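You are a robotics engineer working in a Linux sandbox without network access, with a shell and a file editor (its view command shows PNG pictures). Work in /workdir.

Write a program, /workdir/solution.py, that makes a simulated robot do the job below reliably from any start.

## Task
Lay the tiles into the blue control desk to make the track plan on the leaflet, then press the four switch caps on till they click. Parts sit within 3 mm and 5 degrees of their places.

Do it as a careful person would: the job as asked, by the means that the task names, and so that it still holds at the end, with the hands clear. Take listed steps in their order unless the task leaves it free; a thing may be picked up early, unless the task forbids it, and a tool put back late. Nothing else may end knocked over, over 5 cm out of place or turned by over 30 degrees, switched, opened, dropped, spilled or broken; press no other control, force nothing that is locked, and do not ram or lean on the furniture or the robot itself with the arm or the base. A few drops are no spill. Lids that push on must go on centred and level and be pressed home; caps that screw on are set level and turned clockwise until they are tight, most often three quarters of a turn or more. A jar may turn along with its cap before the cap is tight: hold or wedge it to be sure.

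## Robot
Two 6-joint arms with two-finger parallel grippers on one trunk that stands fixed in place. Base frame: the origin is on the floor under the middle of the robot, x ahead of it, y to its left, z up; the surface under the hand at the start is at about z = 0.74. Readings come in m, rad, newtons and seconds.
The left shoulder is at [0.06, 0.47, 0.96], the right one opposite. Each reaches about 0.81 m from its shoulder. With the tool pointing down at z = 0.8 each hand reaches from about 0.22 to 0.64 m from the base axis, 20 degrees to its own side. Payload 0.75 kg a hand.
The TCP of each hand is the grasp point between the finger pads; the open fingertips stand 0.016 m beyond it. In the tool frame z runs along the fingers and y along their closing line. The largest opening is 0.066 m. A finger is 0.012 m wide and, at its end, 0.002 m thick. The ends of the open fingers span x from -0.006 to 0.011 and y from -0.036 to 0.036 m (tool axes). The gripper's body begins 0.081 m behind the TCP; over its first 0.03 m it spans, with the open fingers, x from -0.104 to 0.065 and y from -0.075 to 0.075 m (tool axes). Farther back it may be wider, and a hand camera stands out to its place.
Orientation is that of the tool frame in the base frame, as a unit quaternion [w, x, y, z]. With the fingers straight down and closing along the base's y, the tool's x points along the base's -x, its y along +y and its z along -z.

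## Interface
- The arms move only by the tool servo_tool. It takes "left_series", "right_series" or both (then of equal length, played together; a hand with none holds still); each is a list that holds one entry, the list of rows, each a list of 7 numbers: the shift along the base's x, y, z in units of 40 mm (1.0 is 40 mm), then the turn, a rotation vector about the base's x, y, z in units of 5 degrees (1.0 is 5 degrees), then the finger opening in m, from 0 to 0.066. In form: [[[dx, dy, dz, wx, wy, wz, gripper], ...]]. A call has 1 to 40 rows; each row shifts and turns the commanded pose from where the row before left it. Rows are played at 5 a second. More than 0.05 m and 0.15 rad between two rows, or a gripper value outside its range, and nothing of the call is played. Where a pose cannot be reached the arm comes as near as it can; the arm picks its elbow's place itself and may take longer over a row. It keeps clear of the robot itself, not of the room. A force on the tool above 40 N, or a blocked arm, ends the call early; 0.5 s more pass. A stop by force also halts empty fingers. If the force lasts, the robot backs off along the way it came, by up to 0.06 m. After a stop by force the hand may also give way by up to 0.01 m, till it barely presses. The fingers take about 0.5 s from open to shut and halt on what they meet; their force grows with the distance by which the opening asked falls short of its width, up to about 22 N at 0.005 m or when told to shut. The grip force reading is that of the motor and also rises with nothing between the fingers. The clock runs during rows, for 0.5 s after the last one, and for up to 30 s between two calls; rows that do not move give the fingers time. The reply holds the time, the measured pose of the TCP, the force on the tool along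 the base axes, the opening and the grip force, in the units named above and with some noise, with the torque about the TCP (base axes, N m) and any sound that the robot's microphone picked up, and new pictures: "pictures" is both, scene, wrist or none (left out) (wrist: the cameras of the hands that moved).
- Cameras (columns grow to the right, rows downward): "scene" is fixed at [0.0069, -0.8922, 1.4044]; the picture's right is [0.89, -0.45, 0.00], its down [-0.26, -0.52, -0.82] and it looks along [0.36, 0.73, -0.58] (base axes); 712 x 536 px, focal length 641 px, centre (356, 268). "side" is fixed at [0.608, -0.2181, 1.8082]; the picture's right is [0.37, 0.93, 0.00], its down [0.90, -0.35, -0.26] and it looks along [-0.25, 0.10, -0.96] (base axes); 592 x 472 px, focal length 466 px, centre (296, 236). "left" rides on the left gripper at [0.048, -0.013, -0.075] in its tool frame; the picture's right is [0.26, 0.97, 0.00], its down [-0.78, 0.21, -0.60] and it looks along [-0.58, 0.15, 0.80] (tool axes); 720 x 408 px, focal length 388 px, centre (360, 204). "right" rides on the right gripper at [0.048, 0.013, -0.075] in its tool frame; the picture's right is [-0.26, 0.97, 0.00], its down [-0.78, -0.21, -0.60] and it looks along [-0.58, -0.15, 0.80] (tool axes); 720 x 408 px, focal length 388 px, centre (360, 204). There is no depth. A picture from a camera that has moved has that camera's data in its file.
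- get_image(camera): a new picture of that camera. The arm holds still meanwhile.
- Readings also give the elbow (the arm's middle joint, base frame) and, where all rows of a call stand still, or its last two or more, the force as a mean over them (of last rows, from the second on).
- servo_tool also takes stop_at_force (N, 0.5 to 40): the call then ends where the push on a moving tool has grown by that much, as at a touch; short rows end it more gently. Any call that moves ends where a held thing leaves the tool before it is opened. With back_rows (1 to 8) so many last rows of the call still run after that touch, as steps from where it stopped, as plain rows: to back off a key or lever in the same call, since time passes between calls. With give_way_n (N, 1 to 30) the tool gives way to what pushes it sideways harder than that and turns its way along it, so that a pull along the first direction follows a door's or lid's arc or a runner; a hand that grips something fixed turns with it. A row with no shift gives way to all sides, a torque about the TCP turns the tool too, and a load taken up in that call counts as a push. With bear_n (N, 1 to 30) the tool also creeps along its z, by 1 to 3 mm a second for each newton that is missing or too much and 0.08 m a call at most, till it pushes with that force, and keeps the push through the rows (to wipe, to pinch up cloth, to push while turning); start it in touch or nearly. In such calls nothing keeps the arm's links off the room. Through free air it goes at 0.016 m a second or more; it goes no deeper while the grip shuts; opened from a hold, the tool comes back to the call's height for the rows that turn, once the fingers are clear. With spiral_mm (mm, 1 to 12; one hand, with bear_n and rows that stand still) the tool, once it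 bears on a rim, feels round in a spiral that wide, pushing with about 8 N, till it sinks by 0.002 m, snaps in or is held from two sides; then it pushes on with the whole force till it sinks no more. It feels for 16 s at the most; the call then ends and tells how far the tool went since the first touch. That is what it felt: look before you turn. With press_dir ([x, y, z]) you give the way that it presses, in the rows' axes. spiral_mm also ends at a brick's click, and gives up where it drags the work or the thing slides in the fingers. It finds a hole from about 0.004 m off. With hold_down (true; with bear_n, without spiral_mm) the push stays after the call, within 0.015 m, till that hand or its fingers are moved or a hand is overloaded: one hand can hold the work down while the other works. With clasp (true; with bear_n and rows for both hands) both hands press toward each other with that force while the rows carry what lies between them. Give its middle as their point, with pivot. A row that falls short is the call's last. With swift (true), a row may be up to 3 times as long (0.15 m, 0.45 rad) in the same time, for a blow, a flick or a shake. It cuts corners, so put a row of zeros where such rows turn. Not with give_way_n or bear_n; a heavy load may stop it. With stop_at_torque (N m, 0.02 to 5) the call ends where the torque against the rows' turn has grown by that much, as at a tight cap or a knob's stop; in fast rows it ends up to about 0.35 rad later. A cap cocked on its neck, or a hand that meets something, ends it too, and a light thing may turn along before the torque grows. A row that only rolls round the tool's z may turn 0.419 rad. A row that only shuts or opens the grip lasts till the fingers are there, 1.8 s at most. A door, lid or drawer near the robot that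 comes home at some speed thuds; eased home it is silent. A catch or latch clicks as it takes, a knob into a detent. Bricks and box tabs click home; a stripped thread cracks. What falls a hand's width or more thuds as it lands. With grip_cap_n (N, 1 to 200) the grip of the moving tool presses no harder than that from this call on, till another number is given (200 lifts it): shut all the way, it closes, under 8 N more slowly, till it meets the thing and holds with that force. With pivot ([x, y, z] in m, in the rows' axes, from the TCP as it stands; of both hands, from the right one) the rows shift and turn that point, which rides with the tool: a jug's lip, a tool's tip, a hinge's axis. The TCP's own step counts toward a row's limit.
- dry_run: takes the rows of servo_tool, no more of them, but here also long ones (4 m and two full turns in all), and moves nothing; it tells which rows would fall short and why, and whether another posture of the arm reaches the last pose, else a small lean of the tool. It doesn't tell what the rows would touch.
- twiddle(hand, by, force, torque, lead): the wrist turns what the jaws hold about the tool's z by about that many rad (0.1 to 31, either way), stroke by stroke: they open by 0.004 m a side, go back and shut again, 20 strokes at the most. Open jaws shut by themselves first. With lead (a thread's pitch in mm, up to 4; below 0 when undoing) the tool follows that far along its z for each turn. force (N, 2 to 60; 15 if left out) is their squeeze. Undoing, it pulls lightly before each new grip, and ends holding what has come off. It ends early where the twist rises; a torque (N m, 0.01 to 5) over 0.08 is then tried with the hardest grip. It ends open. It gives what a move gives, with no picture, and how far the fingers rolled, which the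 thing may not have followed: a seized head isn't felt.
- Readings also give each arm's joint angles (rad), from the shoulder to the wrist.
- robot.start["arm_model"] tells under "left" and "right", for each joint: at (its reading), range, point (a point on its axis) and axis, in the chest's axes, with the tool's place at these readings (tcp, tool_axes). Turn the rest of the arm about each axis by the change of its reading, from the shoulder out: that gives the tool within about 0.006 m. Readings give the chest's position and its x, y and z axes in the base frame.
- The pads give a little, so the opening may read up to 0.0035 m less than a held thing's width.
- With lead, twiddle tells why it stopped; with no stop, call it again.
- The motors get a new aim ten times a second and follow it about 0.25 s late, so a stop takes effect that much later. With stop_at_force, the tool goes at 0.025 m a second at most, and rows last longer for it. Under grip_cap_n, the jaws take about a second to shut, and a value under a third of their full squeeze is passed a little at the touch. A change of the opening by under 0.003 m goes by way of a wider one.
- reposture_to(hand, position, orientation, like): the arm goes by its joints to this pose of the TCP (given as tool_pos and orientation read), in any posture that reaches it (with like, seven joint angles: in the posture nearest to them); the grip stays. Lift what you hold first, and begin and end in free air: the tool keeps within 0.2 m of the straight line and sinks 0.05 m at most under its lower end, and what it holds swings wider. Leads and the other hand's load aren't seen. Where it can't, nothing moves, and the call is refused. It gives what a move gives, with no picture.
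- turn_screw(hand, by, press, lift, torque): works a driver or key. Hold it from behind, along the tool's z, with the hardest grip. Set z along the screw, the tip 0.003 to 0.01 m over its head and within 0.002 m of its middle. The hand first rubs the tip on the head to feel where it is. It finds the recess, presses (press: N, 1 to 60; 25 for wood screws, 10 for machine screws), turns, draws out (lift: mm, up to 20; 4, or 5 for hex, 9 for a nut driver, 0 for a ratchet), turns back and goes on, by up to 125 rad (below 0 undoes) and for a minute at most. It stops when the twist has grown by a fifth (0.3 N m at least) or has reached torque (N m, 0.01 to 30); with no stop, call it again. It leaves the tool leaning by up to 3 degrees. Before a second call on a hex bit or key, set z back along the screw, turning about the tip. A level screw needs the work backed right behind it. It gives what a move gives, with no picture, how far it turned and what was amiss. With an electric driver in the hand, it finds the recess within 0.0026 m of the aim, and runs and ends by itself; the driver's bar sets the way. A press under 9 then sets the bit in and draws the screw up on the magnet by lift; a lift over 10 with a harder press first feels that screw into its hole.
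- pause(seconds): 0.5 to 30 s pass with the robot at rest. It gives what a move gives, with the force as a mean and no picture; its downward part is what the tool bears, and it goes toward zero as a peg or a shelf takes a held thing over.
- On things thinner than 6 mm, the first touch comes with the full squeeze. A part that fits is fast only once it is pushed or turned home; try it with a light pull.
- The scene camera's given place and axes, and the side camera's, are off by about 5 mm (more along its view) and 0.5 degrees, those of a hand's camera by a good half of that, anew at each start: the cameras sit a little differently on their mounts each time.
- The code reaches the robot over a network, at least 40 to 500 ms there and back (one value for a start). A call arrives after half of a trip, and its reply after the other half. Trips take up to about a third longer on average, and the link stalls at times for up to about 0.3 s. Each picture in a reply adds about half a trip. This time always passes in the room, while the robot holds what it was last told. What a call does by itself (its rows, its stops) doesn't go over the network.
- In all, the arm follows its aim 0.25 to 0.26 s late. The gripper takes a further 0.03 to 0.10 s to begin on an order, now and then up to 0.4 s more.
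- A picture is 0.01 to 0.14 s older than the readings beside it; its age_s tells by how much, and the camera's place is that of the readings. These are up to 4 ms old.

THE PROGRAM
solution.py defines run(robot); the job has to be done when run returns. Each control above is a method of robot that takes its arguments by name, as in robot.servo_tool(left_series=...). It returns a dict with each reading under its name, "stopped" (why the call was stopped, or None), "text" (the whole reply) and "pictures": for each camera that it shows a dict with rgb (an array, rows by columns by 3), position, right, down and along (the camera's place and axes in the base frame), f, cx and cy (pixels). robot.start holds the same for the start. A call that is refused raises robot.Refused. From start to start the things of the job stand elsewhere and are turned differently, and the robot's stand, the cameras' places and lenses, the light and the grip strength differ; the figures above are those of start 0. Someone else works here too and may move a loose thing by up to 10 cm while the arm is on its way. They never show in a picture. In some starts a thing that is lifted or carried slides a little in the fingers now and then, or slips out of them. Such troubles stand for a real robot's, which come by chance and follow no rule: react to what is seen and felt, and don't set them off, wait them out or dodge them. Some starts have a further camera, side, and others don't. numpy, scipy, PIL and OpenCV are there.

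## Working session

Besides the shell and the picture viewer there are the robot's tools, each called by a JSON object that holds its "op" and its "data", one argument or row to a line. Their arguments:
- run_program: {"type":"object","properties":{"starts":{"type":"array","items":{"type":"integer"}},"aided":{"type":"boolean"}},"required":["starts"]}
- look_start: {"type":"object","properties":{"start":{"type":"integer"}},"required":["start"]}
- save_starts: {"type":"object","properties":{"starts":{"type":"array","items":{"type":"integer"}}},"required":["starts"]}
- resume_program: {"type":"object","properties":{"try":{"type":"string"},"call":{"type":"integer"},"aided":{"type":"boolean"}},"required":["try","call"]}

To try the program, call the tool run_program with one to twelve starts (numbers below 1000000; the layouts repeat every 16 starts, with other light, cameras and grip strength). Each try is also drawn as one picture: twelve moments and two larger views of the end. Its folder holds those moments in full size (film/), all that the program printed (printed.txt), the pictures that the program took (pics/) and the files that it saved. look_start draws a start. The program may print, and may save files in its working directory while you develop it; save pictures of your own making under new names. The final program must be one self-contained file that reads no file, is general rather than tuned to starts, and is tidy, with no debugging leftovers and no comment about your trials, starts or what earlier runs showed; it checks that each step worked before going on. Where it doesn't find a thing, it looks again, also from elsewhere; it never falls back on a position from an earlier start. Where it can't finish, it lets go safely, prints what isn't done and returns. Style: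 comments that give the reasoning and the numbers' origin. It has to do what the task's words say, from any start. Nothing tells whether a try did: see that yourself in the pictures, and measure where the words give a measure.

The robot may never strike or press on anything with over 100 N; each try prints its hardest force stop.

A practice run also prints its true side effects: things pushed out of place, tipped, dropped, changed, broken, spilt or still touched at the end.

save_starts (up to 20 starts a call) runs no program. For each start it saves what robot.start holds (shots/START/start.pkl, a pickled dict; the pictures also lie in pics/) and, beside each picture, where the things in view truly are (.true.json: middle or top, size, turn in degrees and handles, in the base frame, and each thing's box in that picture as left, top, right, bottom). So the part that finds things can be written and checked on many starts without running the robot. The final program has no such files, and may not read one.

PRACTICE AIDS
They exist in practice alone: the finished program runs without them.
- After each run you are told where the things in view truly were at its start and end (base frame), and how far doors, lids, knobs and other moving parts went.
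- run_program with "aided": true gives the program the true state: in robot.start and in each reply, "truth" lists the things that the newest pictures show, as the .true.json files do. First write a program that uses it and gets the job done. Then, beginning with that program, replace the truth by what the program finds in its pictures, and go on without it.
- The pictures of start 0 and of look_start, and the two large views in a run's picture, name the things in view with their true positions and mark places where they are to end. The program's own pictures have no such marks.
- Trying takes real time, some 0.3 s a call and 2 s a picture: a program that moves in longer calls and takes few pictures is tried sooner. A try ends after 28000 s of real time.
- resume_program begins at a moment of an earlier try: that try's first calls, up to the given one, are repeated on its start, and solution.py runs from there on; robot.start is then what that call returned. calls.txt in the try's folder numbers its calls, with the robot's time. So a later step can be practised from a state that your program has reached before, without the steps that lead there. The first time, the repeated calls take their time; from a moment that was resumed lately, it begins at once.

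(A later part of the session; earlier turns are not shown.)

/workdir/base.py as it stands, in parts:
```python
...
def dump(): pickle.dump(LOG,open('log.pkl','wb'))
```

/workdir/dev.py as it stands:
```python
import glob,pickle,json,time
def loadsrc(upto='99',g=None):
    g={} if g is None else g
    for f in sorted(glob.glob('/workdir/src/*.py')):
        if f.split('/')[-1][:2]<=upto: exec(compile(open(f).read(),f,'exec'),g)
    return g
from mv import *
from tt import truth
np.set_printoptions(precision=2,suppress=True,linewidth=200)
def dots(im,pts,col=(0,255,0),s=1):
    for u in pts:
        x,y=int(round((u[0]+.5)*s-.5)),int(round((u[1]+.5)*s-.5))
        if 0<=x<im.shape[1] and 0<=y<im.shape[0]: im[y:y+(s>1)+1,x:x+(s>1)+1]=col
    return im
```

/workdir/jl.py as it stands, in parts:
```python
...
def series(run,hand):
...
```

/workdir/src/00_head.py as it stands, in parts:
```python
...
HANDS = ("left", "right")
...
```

```bash
cd /workdir && cat jl.py; awk '{c=substr($1,2)+0} (c>=203&&c<=222)||(c>=238&&c<=252)||(c>=438&&c<=451)||(c>=565&&c<=576)' runs/012_start2/dbg.txt | cut -c1-170
```

```text
from dev import *
g=loadsrc('10'); globals().update(g)
def calls(run):
    f=open(glob.glob(f'runs/{run}/log.pkl')[0],'rb');o=[]
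    while True:
        try:o.append(pickle.load(f))
        except EOFError:return o
def series(run,hand):
    C=calls(run); st=C[0][2]; ch=Chain(st,hand)
    def rd(r): return make_pose(Rotation.from_quat(np.roll(r[hand+"_orientation"],-1)).as_matrix(),r[hand+"_tool_pos"])
    aim=rd(st); out=[]
    for i,(n,kw,r,p) in enumerate(C):
        if hand+'_series' not in kw: continue
        rows=np.array(kw[hand+'_series'][0])
        for x in rows:
            aim=make_pose(Rotation.from_rotvec(x[3:6]*5*DEG).as_matrix()@aim[:3,:3],aim[:3,3]+x[:3]*.04)
        q=ch.inverse(rd(r)); tool,pts,axes=ch.links(q)
        F=np.array(r[hand+'_wrist_force']);M=np.array(r[hand+'_wrist_torque'])
        tau=(np.cross(pts[3]-pts,F)*axes).sum(1)+axes@M
        out.append(dict(i=i,t=r['time_s'],aim=ch.inverse(aim),q=q,tau=tau,n=len(rows),turn=abs(rows[:,3:6]).sum()>0,bear='bear_n' in kw,len=np.linalg.norm(rows[:,:3].sum(0))*40,z=tool[2,3]))
    return out
if __name__=='__main__':
    np.set_printoptions(precision=1,suppress=True,linewidth=200,formatter={'float':lambda x:'%5.1f'%x})
    S=series(sys.argv[1],sys.argv[2]);a,b=map(int,sys.argv[3:5])
    for p,s in zip(S,S[1:]):
        if a<=s['i']<=b: print(s['i'],'T' if s['turn'] else 'B' if s['bear'] else ' ','%2d'%s['n'],'da',np.clip((s['aim']-p['aim'])[[0,1,2,4]]*1000,-99,99),'dq',np.clip((s['q']-p['q'])[[0,1,2,4]]*1000,-99,99),'lag',(s['aim']-s['q'])*1000,'tau',s['tau'][:3],'z %.1f'%(s['z']*1000))
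c203 p44 389s   arrived [-1.3  0.7  1.4] [ 0.3 -2.1  0.5]
c205 p45 391s   measure signal 0.79 0.85 signal [0.054, 0.137, 0.892] [-0.  -0.   0.1] [ 0.1 -0.3  0.1]
c205 p45 391s   desk 0.91 297 [-0.5  1.8  1.1] [ 0.6 -0.  -0.1] anchor [-0.5  0.5 -0.3] [0.2 0.1 0. ]
c207 p45 394s   nudge [-0.4  0.3 -4. ] shift [-2.4 -1.8 -3. ] left [-0.4 -0.4 -1.9] slack [-2.5 13.   7.   2.  -2.5 -2. ]
c208 p45 395s   nudge [-0.5 -0.2 -3.1] shift [-0.2 -0.4 -2.1] left [-0.2  0.6 -2.9] slack [-2.5 13.   7.   2.  -2.5 -2. ]
c208 p45 395s   lowered: short 0.0 left 25.9 [ 2.3  1.8 25.9] [-0.  -0.1  0.3]
c210 p45 397s   RUB 0.0 [ 0.1 -0.5 19.6] [-0.3  0.3  0.2]
c211 p45 398s   nudge [ 0.   0.  -3.9] shift [ 2.4 -2.4  0.8] left [-0.8  1.3 -3.8] slack [-1.6 13.  -7.   1.5  2.5  0.1]
c211 p45 398s   lowered: left 19.5 [ 1.5  0.4 19.5] [-0.4  0.4  0.2]
c214 p45 404s   RUB 2.5 [ 1.4  0.2 16.8] [-0.2  0.7  0.3]
c215 p45 405s   nudge [ 0.   0.  -4.2] shift [ 1.  -0.3 -3.6] left [ 0.7 -0.9  0.1] slack [-0.5 13.  -7.   1.4 -0.9  1. ]
c216 p45 406s   nudge [ 0.7 -0.9 -4.2] shift [ 0.8 -1.1 -3.6] left [-0.3 -0.3 -1.2] slack [-0.6 13.  -7.   1.5 -1.3  0.9]
c217 p45 407s   nudge [-0.3 -0.3 -3.2] shift [-0.8 -1.2 -2.6] left [-0.6 -0.2 -3.1] slack [-2.5 13.  -7.   1.8 -2.5 -1.8]
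c217 p45 407s   lowered: left 9.4 [1.3 0.9 9.4] [-0.6  1.   0.4]
c220 p45 413s   RUB 4.0 [0.7 0.3 2.5] [-0.4  1.2  0.4]
c221 p45 414s   nudge [ 0.   0.  -2.5] shift [0.1 2.6 0. ] left [ 0.3 -0.4 -2.3] slack [ 0.3  2.1  7.   1.8 -2.5  0.4]
c222 p45 415s   nudge [ 0.3 -0.4 -2.3] shift [-0.5 -0.  -4.7] left [-0.2 -0.5 -0.5] slack [-0.4  7.2  7.   2.  -2.5 -1.1]
c222 p45 415s   lowered: left 0.5 [0.2 0.5 0.5] [-0.4  1.2  0.4]
c238 p48 450s   arrived [-1.9 -1.3 -0.1] [-1.5 -2.5 -0.3]
c240 p49 452s   measure points 0.77 0.86 points [0.071, 0.164, 0.877] [0.1 0.1 0.4] [0.8 0.2 0. ]
c240 p49 452s   desk 0.96 319 [ 1.  -0.6 -0.6] [-0.4 -0.1  0.2] anchor [ 0.8 -0.2 -0.6] [-0.3  0.   0.1]
c242 p49 454s   nudge [ 0.1 -0.6 -4.4] shift [ 2.5 -2.2 -3.4] left [-0.6  0.7  0.6] slack [-2.5 13.   7.   2.  -2.5 -2. ]
c243 p49 455s   nudge [-1.2 -0.1 -4.3] shift [-3.   1.8 -3.4] left [-0.3 -0.5 -2. ] slack [ 2.5 13.   7.   1.1 -2.5  2. ]
c244 p49 456s   nudge [-0.5 -0.6 -3. ] shift [ 1.4 -1.8 -2. ] left [-0.2 -0.5 -1.5] slack [-1.5 13.   7.   1.6 -2.5 -2. ]
c244 p49 456s   lowered: short 8.0 left 35.3 [-2.   1.3 43.3] [ 0.1  0.4 -0.1]
c246 p49 459s   RUB 0.0 [ 2.1 -0.6 32.5] [-1.  -0.5 -0.1]
c247 p49 460s   nudge [ 0.   0.  -4.1] shift [1.6 3.2 0.6] left [ 0.7 -0.1 -1.4] slack [ 0.  13.  -7.   1.5  2.5 -0.5]
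c248 p49 461s   nudge [ 0.7 -0.1 -3.6] shift [ 2.1 -0.5 -3. ] left [ 0.3 -0.4 -0.3] slack [-2.5 13.  -7.   1.9  0.1 -2. ]
c249 p49 462s   nudge [ 0.3 -0.4 -3.7] shift [-1.2 -2.2 -3.3] left [-1.3 -1.2 -3.3] slack [-2.5  6.1  7.   1.9 -2.5 -2. ]
c250 p49 463s   nudge [-1.3 -1.2 -1.7] shift [-2.7  1.3  2.1] left [ 0.2 -0.   0.8] slack [ 2.5 -0.2  7.   1.4 -1.3  2. ]
c251 p49 464s   nudge [ 0.2 -0.  -3.9] shift [ 1.8 -2.4 -7.3] left [-0.1 -0.5 -2.7] slack [-2.5  7.1  7.   1.9 -2.5 -2. ]
c252 p49 465s   nudge [-0.1 -0.5 -2.3] shift [-0.2 -0.5 -2.6] left [-0.3 -0.8 -2.2] slack [-2.5  8.8  7.   2.  -2.5 -2. ]
c252 p49 465s   lowered: left 14.3 [ 1.3 -0.2 22.3] [-1.1 -0.5  0.2]
c438 p70 748s   measure curve 0.88 0.84 curve [0.069, 0.196, 0.902] [-0.1  1.3  0.1] [ 0.5  0.6 -0.4]
c438 p70 748s carry curve choice 0 1 0.40
c438 p70 748s travel left [385.9 -28.9 848. ] room 20
c439 p70 752s   arrived [-1.1  1.5  4.5] [ 0.  -1.9  0.1]
c441 p71 754s   measure curve 0.68 0.84 curve [0.04, 0.159, 0.911] [ 0.  -0.1  0.3] [-0.9  1.8 -0.3]
c441 p71 754s   desk 0.91 207 [-0.4  1.2  0.5] [ 0.6  0.1 -0. ] anchor [ 1.1 -1.9 -0.2] [0.  0.1 0. ]
c443 p71 756s   nudge [ 0.7  0.8 -4. ] shift [ 0.9  0.4 -3. ] left [-1.1 -0.1 -3.8] slack [ 2.5 13.   7.  -2.  -2.5  2. ]
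c443 p71 756s   lowered: short 8.0 left 20.0 [-2.7  1.9 28. ] [ 0.2 -0.2 -0.1]
c445 p71 758s   RUB 0.0 [-2.5 -1.9 22.6] [-0.1 -0.5 -0.1]
c446 p71 760s   nudge [ 0.   0.  -3.6] shift [ 2.  -2.6  1.2] left [-0.6  0.8 -2.9] slack [ 2.5 13.  -7.  -0.4  2.5 -1.7]
c447 p71 761s   nudge [-0.6  0.8 -2.1] shift [-2.5  0.7  0.3] left [ 0.5 -0.9  1.6] slack [-0.3  2.2  7.  -0.7 -2.5 -2. ]
c448 p71 762s   nudge [ 0.5 -0.9 -3.4] shift [ 1.2 -2.6 -4.8] left [-1.   1.1 -2.4] slack [-1.3 13.  -7.  -0.3  0.  -2. ]
c449 p71 763s   nudge [-1.   1.1 -2.6] shift [-2.1  1.5  1.7] left [ 0.3 -0.4  0.2] slack [-2.5 -1.4  7.  -0.8 -2.5 -1.7]
c450 p71 764s   nudge [ 0.3 -0.4 -3.1] shift [ 1.9  1.9 -7. ] left [-0.7  0.6 -1. ] slack [ 2.1  6.2  7.  -2.  -2.5  2. ]
c451 p71 765s   nudge [-0.7  0.6 -4. ] shift [-2.8 -0.8 -4.1] left [-0.6  0.7 -3.9] slack [-2.5  7.4  7.  -2.  -2.5 -0.2]
c451 p71 765s   lowered: left 4.0 [-3.1 -1.2 12. ] [ 0.  -0.6  0. ]
c566 p86 928s   measure black cap 1.00 0.97 black cap [0.023, 0.144, 0.896] [0.1 0.  0. ] [ 0.  -0.2  0. ]
c566 p86 928s   desk 0.89 456 [-1.1  0.2 -0.6] [0.4 0.1 0.3] anchor [ 0.8 -3.1 -0.9] [-0.2  0.1  0.3]
c568 p86 930s   nudge [ 0.3 -1.6 -4.4] shift [ 2.8 -3.2 -3.5] left [-0.1  1.4 -0.1] slack [-2.5 13.   7.   2.  -2.5 -2. ]
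c569 p86 931s   nudge [-0.7  0.7 -4.5] shift [-2.4  2.7 -3.5] left [-0.6 -0.9 -4. ] slack [ 2.5 13.   7.   1.6 -2.5  2. ]
c569 p86 931s   lowered: short 2.0 left 17.4 [-1.8  1.3 19.4] [0.4 0.2 0.1]
c571 p86 933s   RUB 0.0 [ 0.9 -1.3 13.1] [-0.1 -0.3  0.1]
c572 p86 934s   nudge [ 0.   0.  -3.7] shift [4.1 1.1 0.9] left [ 0.6  0.7 -2.5] slack [-1.6 13.  -7.   1.   2.5  0.3]
c573 p86 935s   nudge [ 0.6  0.7 -2.5] shift [ 0.3  1.1 -1.9] left [-0.6 -0.2 -0.3] slack [-0.6 13.  -7.   0.9  2.1  1.4]
c574 p86 936s   nudge [-0.6 -0.2 -3.9] shift [-3.2 -0.7 -4.1] left [-0.9 -0.7 -1.8] slack [ 2.5  7.3  7.   1.8 -2.5  1.6]
c575 p86 938s   nudge [-0.9 -0.7 -2.8] shift [-0.6 -0.6 -2.2] left [-0.6 -0.2 -0.3] slack [ 2.5  7.3  7.   2.  -2.5  0.4]
c576 p86 938s   nudge [-0.6 -0.2 -3.2] shift [-0.6 -0.5 -4.1] left [-0.3 -0.2  0.2] slack [ 2.5 10.4  7.   2.  -2.5 -1.3]
c576 p86 938s   lowered: left -0.2 [ 0.7 -1.   1.8] [-0.  -0.2 -0. ]
```

```bash
cd /workdir && python3 jl.py 012_start2 left 203 222; echo; python3 jl.py 012_start2 right 238 252; echo;  python3 jl.py 012_start2 left 439 451; echo; python3 jl.py 012_start2 right 564 576
```

```text
203 T 35 da [ 99.0  99.0 -99.0  99.0] dq [ 99.0  99.0 -99.0  99.0] lag [ -0.1 -34.6  58.9   8.2 -63.1   1.9] tau [ -0.2  -1.5   0.4] z 847.4
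204 T  3 da [-11.5 -45.6  99.0 -99.0] dq [ -7.5 -19.2  99.0 -99.0] lag [ -4.1 -60.9  55.2   6.3 -60.5 -10.7] tau [  0.3   4.1   0.2] z 822.7
205    1 da [  0.0   0.0   0.0   0.0] dq [  0.0  -0.1  -0.1   0.2] lag [ -4.1 -60.8  55.3   6.3 -60.8 -10.7] tau [  0.0   4.4   0.6] z 822.8
206 T  3 da [  7.3  27.0  21.0 -33.5] dq [  3.7   0.3  22.5 -33.6] lag [ -0.5 -34.1  53.8   9.1 -60.7 -12.4] tau [  0.0  -0.8  -0.1] z 816.2
207    2 da [ -5.4   3.6   3.4  -6.7] dq [ -0.5   0.2   7.2  -6.8] lag [ -5.3 -30.7  50.0   6.7 -60.5 -12.7] tau [  0.1  -0.2  -0.6] z 814.0
208    2 da [ -0.8   3.7   0.1  -3.7] dq [ -0.8   0.6  -0.5  -1.6] lag [ -5.3 -27.6  50.6   8.0 -62.6 -11.2] tau [  0.2  -1.0   0.1] z 813.8
209 T  2 da [ -0.1  -6.5   3.2   1.9] dq [ -0.7  -0.5   1.1  -0.5] lag [ -4.7 -33.6  52.7   9.1 -60.1 -13.6] tau [  0.4  -0.8   0.6] z 813.8
210 T  2 da [  0.0  12.6   6.6   0.9] dq [ -0.1  -0.8  22.7 -14.7] lag [ -4.6 -20.1  36.5   7.1 -44.5 -12.4] tau [ -0.1  -1.3  -0.9] z 807.5
211    2 da [  0.9  16.5 -35.3  18.7] dq [ -0.1  12.3 -23.9  14.5] lag [ -3.7 -15.9  25.1   7.2 -40.3 -11.0] tau [ -0.1  -2.4   0.3] z 807.4
212 T  2 da [ -0.9 -18.2  14.6 -15.4] dq [ -0.1   3.3  -8.6  -1.9] lag [ -4.5 -37.4  48.4   9.1 -53.7 -10.4] tau [ -0.1   0.5  -0.7] z 808.1
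213 T  2 da [  0.0  12.6   6.5   0.9] dq [ -1.4  -0.6  18.0  -4.1] lag [ -3.1 -24.2  36.9   4.9 -48.8  -5.7] tau [  0.2  -1.1   0.1] z 803.0
214 T 17 da [  0.0   0.0   0.0   0.0] dq [ -0.6   4.2 -13.5   6.9] lag [ -2.5 -28.4  50.4   1.7 -55.7  -6.7] tau [  0.3  -1.9   0.2] z 804.6
215    2 da [  1.1   9.3  -6.0  -3.3] dq [  1.0   7.9  -1.3   0.1] lag [ -2.4 -27.0  45.7   4.2 -59.2  -7.2] tau [  0.1  -1.8   0.7] z 800.3
216    2 da [ -0.1  12.3 -12.0  -0.3] dq [  0.7  10.3 -10.1  -0.2] lag [ -3.2 -25.1  43.8   4.2 -59.3  -6.0] tau [  0.6  -2.5   0.4] z 797.3
217    2 da [ -2.4   5.8  -2.7  -3.0] dq [  0.2   2.1  -3.8   1.7] lag [ -5.8 -21.3  44.9   4.6 -64.0  -9.0] tau [  0.3  -4.5  -0.4] z 797.2
218 T  2 da [  0.3 -12.8  -5.2   3.3] dq [  0.0   0.2  -2.1   2.0] lag [ -5.5 -34.3  41.9   8.9 -62.6 -10.3] tau [  0.3  -1.1   0.7] z 797.7
219 T  2 da [  0.0  12.6   6.4   0.6] dq [ -0.2  -3.7   8.0  -8.2] lag [ -5.3 -18.0  40.3   5.4 -53.8  -9.2] tau [ -0.2  -4.6  -1.8] z 797.6
220 T 17 da [  0.0   0.0   0.0   0.0] dq [ -2.0   9.4   6.3 -10.8] lag [ -3.3 -27.4  34.0   1.3 -43.0  -7.3] tau [  0.2   0.4  -0.4] z 790.3
221    2 da [  2.8 -10.8  21.2 -10.6] dq [  0.2   1.4  -2.1   3.6] lag [ -0.7 -39.5  57.3   1.7 -57.2  -5.6] tau [  0.1   0.3  -0.9] z 790.1
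222    2 da [ -0.7   5.3   5.7 -10.9] dq [  0.6   0.0   6.3  -9.1] lag [ -2.0 -34.2  56.7   1.5 -59.0  -7.1] tau [  0.5  -1.8  -2.1] z 788.3

238 T 39 da [ 99.0  83.1 -99.0  99.0] dq [ 99.0  99.0 -99.0  99.0] lag [ -0.8 -25.2  58.6  -4.1 -81.0   2.6] tau [  0.1  -1.8   0.8] z 852.4
239 T  3 da [  2.3 -75.0  99.0 -99.0] dq [  0.7 -48.0  99.0 -99.0] lag [  0.8 -52.2  65.6  -4.3 -80.6   7.5] tau [ -0.2   3.4  -0.6] z 849.1
240    1 da [  0.0   0.0   0.0   0.0] dq [  0.1  -0.3   0.6  -0.3] lag [  0.7 -51.8  65.0  -4.3 -80.3   7.4] tau [ -0.4   3.7  -0.4] z 849.1
241 T  3 da [  2.4  44.5   2.2  -5.8] dq [  4.1   2.6  20.8 -20.6] lag [ -0.9  -9.9  46.5   2.3 -65.5  -3.6] tau [ -0.2  -1.3  -1.0] z 841.5
242    2 da [ -6.0   3.7   4.8  -8.4] dq [ -4.6   7.1   3.0  -6.6] lag [ -2.4 -13.3  48.2  -2.4 -67.4  -3.7] tau [ -0.1  -1.1  -0.1] z 836.6
243    2 da [  6.3   1.8   8.1  -9.9] dq [  1.7   1.4   5.2  -6.6] lag [  2.3 -12.8  51.1  -3.2 -70.7   3.2] tau [ -0.5  -1.0  -0.7] z 834.3
244    2 da [ -4.0   0.6   5.7  -6.3] dq [  0.1   3.7  -2.2   1.2] lag [ -1.8 -16.0  59.0  -3.2 -78.3  -0.9] tau [ -0.3  -2.0  -1.1] z 832.8
245 T  2 da [ -3.1   6.1 -12.5  12.8] dq [  0.3   3.1   1.7  -0.4] lag [ -5.2 -13.0  44.8   2.8 -65.2  -4.1] tau [ -0.1  -1.8  -0.1] z 830.5
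246 T  2 da [  0.0  12.3   6.5   0.9] dq [ -4.2  12.6   3.9   2.7] lag [ -1.0 -13.3  47.4  -2.7 -66.9   2.1] tau [  0.1  -1.5  -0.3] z 822.0
247    2 da [  1.5  14.8 -30.7  15.9] dq [  0.5  13.7 -17.7  15.2] lag [ -0.0 -12.2  34.3  -4.6 -66.1   5.6] tau [ -0.4  -1.7   1.0] z 819.3
248    2 da [ -3.5   8.6  -6.3  -2.3] dq [ -0.4   9.9  -7.9   0.8] lag [ -3.1 -13.5  36.0  -4.7 -69.3   2.5] tau [  0.5  -1.7   1.0] z 816.0
249    2 da [ -0.8  -6.6  24.5 -17.9] dq [ -0.5   1.0  -0.2  -7.5] lag [ -3.5 -21.1  60.8  -2.1 -79.7   1.4] tau [ -0.0  -0.5  -0.9] z 815.6
250    2 da [  5.2  -6.2   5.0   1.3] dq [ -0.1  -1.3  10.9  -5.7] lag [  1.8 -26.0  54.8  -4.8 -72.7   7.5] tau [  0.2   0.6  -0.7] z 813.1
251    2 da [ -5.2   7.5  11.0 -18.6] dq [  1.1  -3.2  10.7 -14.3] lag [ -4.5 -15.3  55.1  -1.7 -77.0   2.3] tau [  0.4  -2.9  -2.8] z 811.9
252    2 da [ -0.3   1.8   5.5  -7.3] dq [ -0.3  -2.5   5.5  -7.4] lag [ -4.5 -10.9  55.0  -2.5 -76.9   2.5] tau [  0.3  -4.0  -3.3] z 811.8

439 T 18 da [-99.0  99.0 -99.0  85.2] dq [-99.0  99.0 -99.0  99.0] lag [  8.1 -12.8  13.5 -23.1 -30.9  12.0] tau [ -0.0  -1.2   0.9] z 845.1
440 T  3 da [ 13.8 -32.1  84.4 -90.3] dq [  9.9   3.2  68.8 -89.5] lag [ 11.9 -48.1  29.1 -29.5 -31.7  27.3] tau [  0.1   4.5   0.3] z 823.8
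441    1 da [  0.0   0.0   0.0   0.0] dq [ -0.1  -0.3   0.6  -0.3] lag [ 12.0 -47.8  28.5 -29.6 -31.4  27.4] tau [  0.5   3.8  -0.1] z 823.8
442 T  3 da [  3.7  26.8  29.4 -36.9] dq [  3.4   2.3  26.8 -32.2] lag [ 12.4 -23.3  31.0 -26.3 -36.0  26.1] tau [ -0.5  -0.2  -0.7] z 815.7
443    2 da [  1.7   4.9   0.8  -5.3] dq [  4.0  -2.4   6.0  -7.1] lag [ 10.1 -15.9  25.8 -24.6 -34.3  23.4] tau [ -0.0  -0.9  -0.6] z 815.5
444 T  2 da [  2.3  -7.4   5.2  -1.8] dq [  2.4  -0.5   1.4  -0.5] lag [ 10.0 -22.8  29.6 -25.9 -35.6  23.5] tau [ -0.4  -0.3  -0.8] z 815.4
445 T  2 da [  0.0  12.8   6.9   2.2] dq [  2.0  -0.1  17.9  -9.3] lag [  8.1  -9.8  18.6 -20.9 -24.1  18.5] tau [  0.1  -0.7  -0.6] z 810.1
446    2 da [  0.1  14.4 -32.4  17.7] dq [  1.3  14.8 -26.7  19.9] lag [  6.8 -10.2  12.9 -16.8 -26.3  12.3] tau [ -0.5  -1.4   0.8] z 809.3
447    2 da [ -2.8 -10.7  19.8  -9.5] dq [ -1.2   0.0  12.0  -7.7] lag [  5.2 -20.9  20.7 -20.5 -28.1  13.4] tau [  0.1   0.5  -0.5] z 805.6
448    2 da [ -1.0  20.6 -23.7   2.9] dq [  0.7   8.9 -13.4   0.3] lag [  3.4  -9.1  10.4 -18.5 -25.5  12.3] tau [  0.0  -1.4   1.0] z 804.6
449    2 da [ -1.3 -14.3  22.0  -7.9] dq [  0.0   1.2   7.2  -2.2] lag [  2.1 -24.6  25.2 -17.7 -31.2   9.8] tau [  0.3   0.8  -0.4] z 801.7
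450    2 da [  4.7   8.0   8.8 -15.6] dq [ -0.2  -1.3  10.6 -19.3] lag [  7.0 -15.3  23.4 -20.4 -27.5  17.7] tau [ -0.2  -2.8  -2.7] z 799.6
451    2 da [ -4.8   1.3  11.5 -13.5] dq [  0.2  -6.3  13.6 -13.5] lag [  2.0  -7.6  21.3 -19.0 -27.5  15.7] tau [  0.2  -4.1  -3.3] z 799.5

564 T 17 da [ 99.0  99.0 -99.0  99.0] dq [ 99.0  99.0 -99.0  99.0] lag [ -9.7  -2.5  11.6  23.8 -32.3 -13.7] tau [ -0.0  -1.7   0.8] z 848.3
565 T  3 da [-17.7 -47.8  77.1 -72.4] dq [-15.3 -16.9  56.6 -60.2] lag [-12.1 -33.3  32.2  29.7 -44.5 -23.2] tau [  0.1   3.3  -0.7] z 842.0
566    1 da [  0.0   0.0   0.0   0.0] dq [  0.1  -3.4   5.4  -5.9] lag [-12.3 -29.9  26.8  29.9 -38.6 -23.0] tau [  0.6   3.5  -0.5] z 842.4
567 T  3 da [ 14.9  25.4  45.7 -59.7] dq [ 13.7   2.1  48.3 -63.4] lag [-11.0  -6.6  24.2  33.3 -35.0 -31.1] tau [ -0.2   0.1  -0.9] z 827.5
568    2 da [ -7.7   3.0   6.3  -8.1] dq [ -4.5  -2.0  18.9 -16.1] lag [-14.2  -1.6  11.6  33.5 -27.0 -30.9] tau [ -0.0   0.2  -1.0] z 823.2
569    2 da [  6.6   6.1   0.6  -7.5] dq [  2.3  -0.2   2.2  -8.2] lag [ -9.9   4.7   9.9  33.5 -26.2 -25.7] tau [ -0.3  -0.5  -0.9] z 822.8
570 T  2 da [ -1.1 -11.3  14.3  -8.8] dq [  0.2   2.6  -0.1   3.7] lag [-11.3  -9.1  24.3  32.5 -38.6 -25.7] tau [ -0.1   0.1  -1.1] z 821.3
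571 T  2 da [  0.0  12.2   6.5   1.3] dq [ -0.5   0.6  15.3  -9.9] lag [-10.8   2.5  15.4  30.2 -27.4 -26.3] tau [  0.2  -0.7  -0.8] z 816.5
572    2 da [ -4.1  13.5 -29.6  16.5] dq [ -0.2   5.3  -6.5   9.3] lag [-14.6  10.7  -7.6  29.1 -20.2 -26.5] tau [  0.4  -1.7   1.1] z 815.3
573    2 da [  1.0   7.0  -6.8  -0.3] dq [ -0.5   9.3 -10.4   1.1] lag [-13.1   8.4  -4.1  29.0 -21.7 -25.1] tau [  0.1  -1.7   0.7] z 813.1
574    2 da [  3.4  -5.4  25.1 -20.0] dq [  0.2  -0.2   8.1 -14.0] lag [ -9.9   3.2  13.0  30.1 -27.7 -26.7] tau [ -0.2  -0.7  -0.9] z 811.0
575    2 da [  0.1  -0.0   7.7  -7.6] dq [  0.6  -0.4   9.5 -11.2] lag [-10.5   3.6  11.2  32.6 -24.1 -29.6] tau [ -0.2  -0.5  -1.1] z 808.5
576    2 da [  0.2   3.2   8.4 -11.5] dq [ -0.2   2.4   7.3 -11.7] lag [-10.1   4.4  12.2  30.8 -23.9 -29.0] tau [ -0.2  -1.0  -1.9] z 805.2
```

```bash
cd /workdir && cat > t21.py <<'E'
from jl import *
import re
np.set_printoptions(precision=1,suppress=True,linewidth=200)
out={}
for s in (0,1,2,3,4,5,6,9,10,11,12,13):
    run=f'012_start{s}'
    for hand in HANDS if 0 else ('left','right'):
        S=series(run,hand); out[s,hand]=S
        R=[]
        for p,n in zip(S,S[1:]):
            R.append(np.r_[n['turn'],(n['q']-p['q'])[:3]*1000,n['tau'][:3],n['z'],n['q'][1]])
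        R=np.array(R); f=R[:,0]==0
        def st(m,c): return '%5.1f+-%.1f'%(np.median(R[m,c]),1.48*np.median(abs(R[m,c]-np.median(R[m,c])))) if m.sum()>2 else '    -     '
        print(s,hand[0],'sh down',st(f&(R[:,2]>3),5),'up',st((R[:,2]<-10)&(R[:,2]>-90),5),'| el +',st(f&(R[:,3]>4)&(R[:,5]>-2.5),6),'-',st((R[:,3]<-4)&(R[:,3]>-90)&(R[:,5]>-2.5),6),'| waist +',st((R[:,1]>2)&(R[:,1]<90),4),'-',st((R[:,1]<-2)&(R[:,1]>-90),4))
pickle.dump(out,open('v/series012.pkl','wb'))
E
python3 t21.py
```

```text
0 l sh down  -1.3+-0.3 up   3.1+-0.3 | el +  -0.8+-0.2 -   0.9+-0.3 | waist +  -0.1+-0.2 -  -0.0+-0.2
0 r sh down  -1.4+-0.4 up   2.8+-0.4 | el +  -1.0+-0.2 -   1.2+-0.2 | waist +  -0.1+-0.3 -   0.1+-0.3
1 l sh down  -1.6+-0.3 up   3.4+-0.5 | el +  -0.8+-0.3 -   1.0+-0.3 | waist +  -0.1+-0.2 -   0.1+-0.3
1 r sh down  -1.4+-0.4 up   2.9+-0.5 | el +  -0.9+-0.2 -   1.1+-0.2 | waist +  -0.1+-0.3 -   0.1+-0.2
2 l sh down  -1.7+-0.4 up   3.6+-0.3 | el +  -0.7+-0.4 -   0.8+-0.4 | waist +  -0.0+-0.3 -   0.1+-0.2
2 r sh down  -1.5+-0.4 up   3.0+-0.4 | el +  -1.1+-0.2 -   1.2+-0.4 | waist +  -0.2+-0.3 -   0.1+-0.4
3 l sh down  -1.5+-0.4 up   3.4+-0.4 | el +  -0.8+-0.3 -   0.9+-0.4 | waist +  -0.1+-0.2 -   0.1+-0.4
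3 r sh down  -1.4+-0.4 up   3.3+-0.3 | el +  -0.9+-0.3 -   1.1+-0.3 | waist +   0.1+-0.4 -   0.1+-0.3
4 l sh down  -1.5+-0.4 up   3.4+-0.3 | el +  -1.0+-0.2 -   1.2+-0.3 | waist +  -0.0+-0.2 -  -0.0+-0.3
4 r sh down  -1.5+-0.3 up   3.1+-0.4 | el +  -1.1+-0.2 -   1.3+-0.3 | waist +  -0.0+-0.3 -   0.2+-0.2
5 l sh down  -1.5+-0.3 up   3.2+-0.4 | el +  -0.9+-0.1 -   1.2+-0.3 | waist +   0.0+-0.2 -   0.1+-0.3
5 r sh down  -1.4+-0.3 up   3.1+-0.5 | el +  -0.9+-0.3 -   1.2+-0.3 | waist +  -0.2+-0.2 -   0.1+-0.2
6 l sh down  -1.4+-0.3 up   3.0+-0.4 | el +  -0.8+-0.3 -   0.9+-0.3 | waist +  -0.2+-0.4 -   0.1+-0.3
6 r sh down  -1.6+-0.4 up   3.3+-0.4 | el +  -0.9+-0.3 -   1.2+-0.4 | waist +  -0.1+-0.3 -   0.1+-0.2
9 l sh down  -1.4+-0.1 up   3.0+-0.2 | el +  -0.8+-0.2 -   1.0+-0.2 | waist +  -0.0+-0.3 -  -0.0+-0.2
9 r sh down  -1.3+-0.4 up   2.7+-0.5 | el +  -1.0+-0.2 -   1.2+-0.2 | waist +  -0.1+-0.2 -   0.1+-0.2
10 l sh down  -1.7+-0.4 up   3.3+-0.4 | el +  -0.8+-0.2 -   0.7+-0.4 | waist +  -0.2+-0.4 -  -0.1+-0.2
10 r sh down  -1.4+-0.3 up   2.9+-0.5 | el +  -1.0+-0.2 -   1.2+-0.3 | waist +  -0.1+-0.2 -   0.1+-0.2
11 l sh down  -1.6+-0.3 up   3.0+-0.3 | el +  -1.0+-0.3 -   1.2+-0.3 | waist +  -0.1+-0.2 -   0.0+-0.2
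11 r sh down  -1.5+-0.3 up   3.0+-0.4 | el +  -0.9+-0.2 -   1.1+-0.2 | waist +  -0.1+-0.2 -   0.1+-0.2
12 l sh down  -1.5+-0.4 up   3.4+-0.3 | el +  -0.8+-0.3 -   0.9+-0.3 | waist +  -0.1+-0.3 -   0.1+-0.2
12 r sh down  -1.4+-0.4 up   3.1+-0.6 | el +  -0.8+-0.3 -   1.0+-0.3 | waist +  -0.0+-0.3 -   0.2+-0.3
13 l sh down  -1.4+-0.4 up   2.7+-1.2 | el +  -0.9+-0.3 -   0.9+-0.3 | waist +  -0.2+-0.3 -   0.1+-0.3
13 r sh down  -1.4+-0.4 up   3.1+-0.6 | el +  -1.0+-0.2 -   1.2+-0.3 | waist +  -0.1+-0.3 -   0.1+-0.2
```

```bash
cd /workdir && wc -l src/*.py devtail.py && ls
```

```text
   48 src/00_head.py
  134 src/10_geom.py
  174 src/20_edges.py
   60 src/30_models.py
  166 src/35_parts.py
   77 src/40_calib.py
   94 src/50_room.py
  244 src/60_arm.py
  271 src/70_scene.py
  340 src/80_job.py
   36 devtail.py
 1644 total
an1.py
an10.py
an2.py
an3.py
an4.py
an5.py
an5b.py
an6.py
an7.py
an8.py
an9.py
base.py
build.sh
dev.py
devtail.py
e1.py
e2.py
e3.py
e4.py
e5.py
ed.py
ef.py
jl.py
kin.py
mv.py
pics
plot.py
pm.py
rp.py
runs
shots
sm.sh
solution.py
src
src_v1
start0
t1.py
t10.py
t11.py
t12.py
t13.py
t14.py
t15.py
t16.py
t17.py
t18.py
t19.py
t2.py
t20.py
t21.py
t3.py
t4.py
t5.py
t6.py
t7.py
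t8.py
t9.py
tt.py
v
x1.py
x2.py
```

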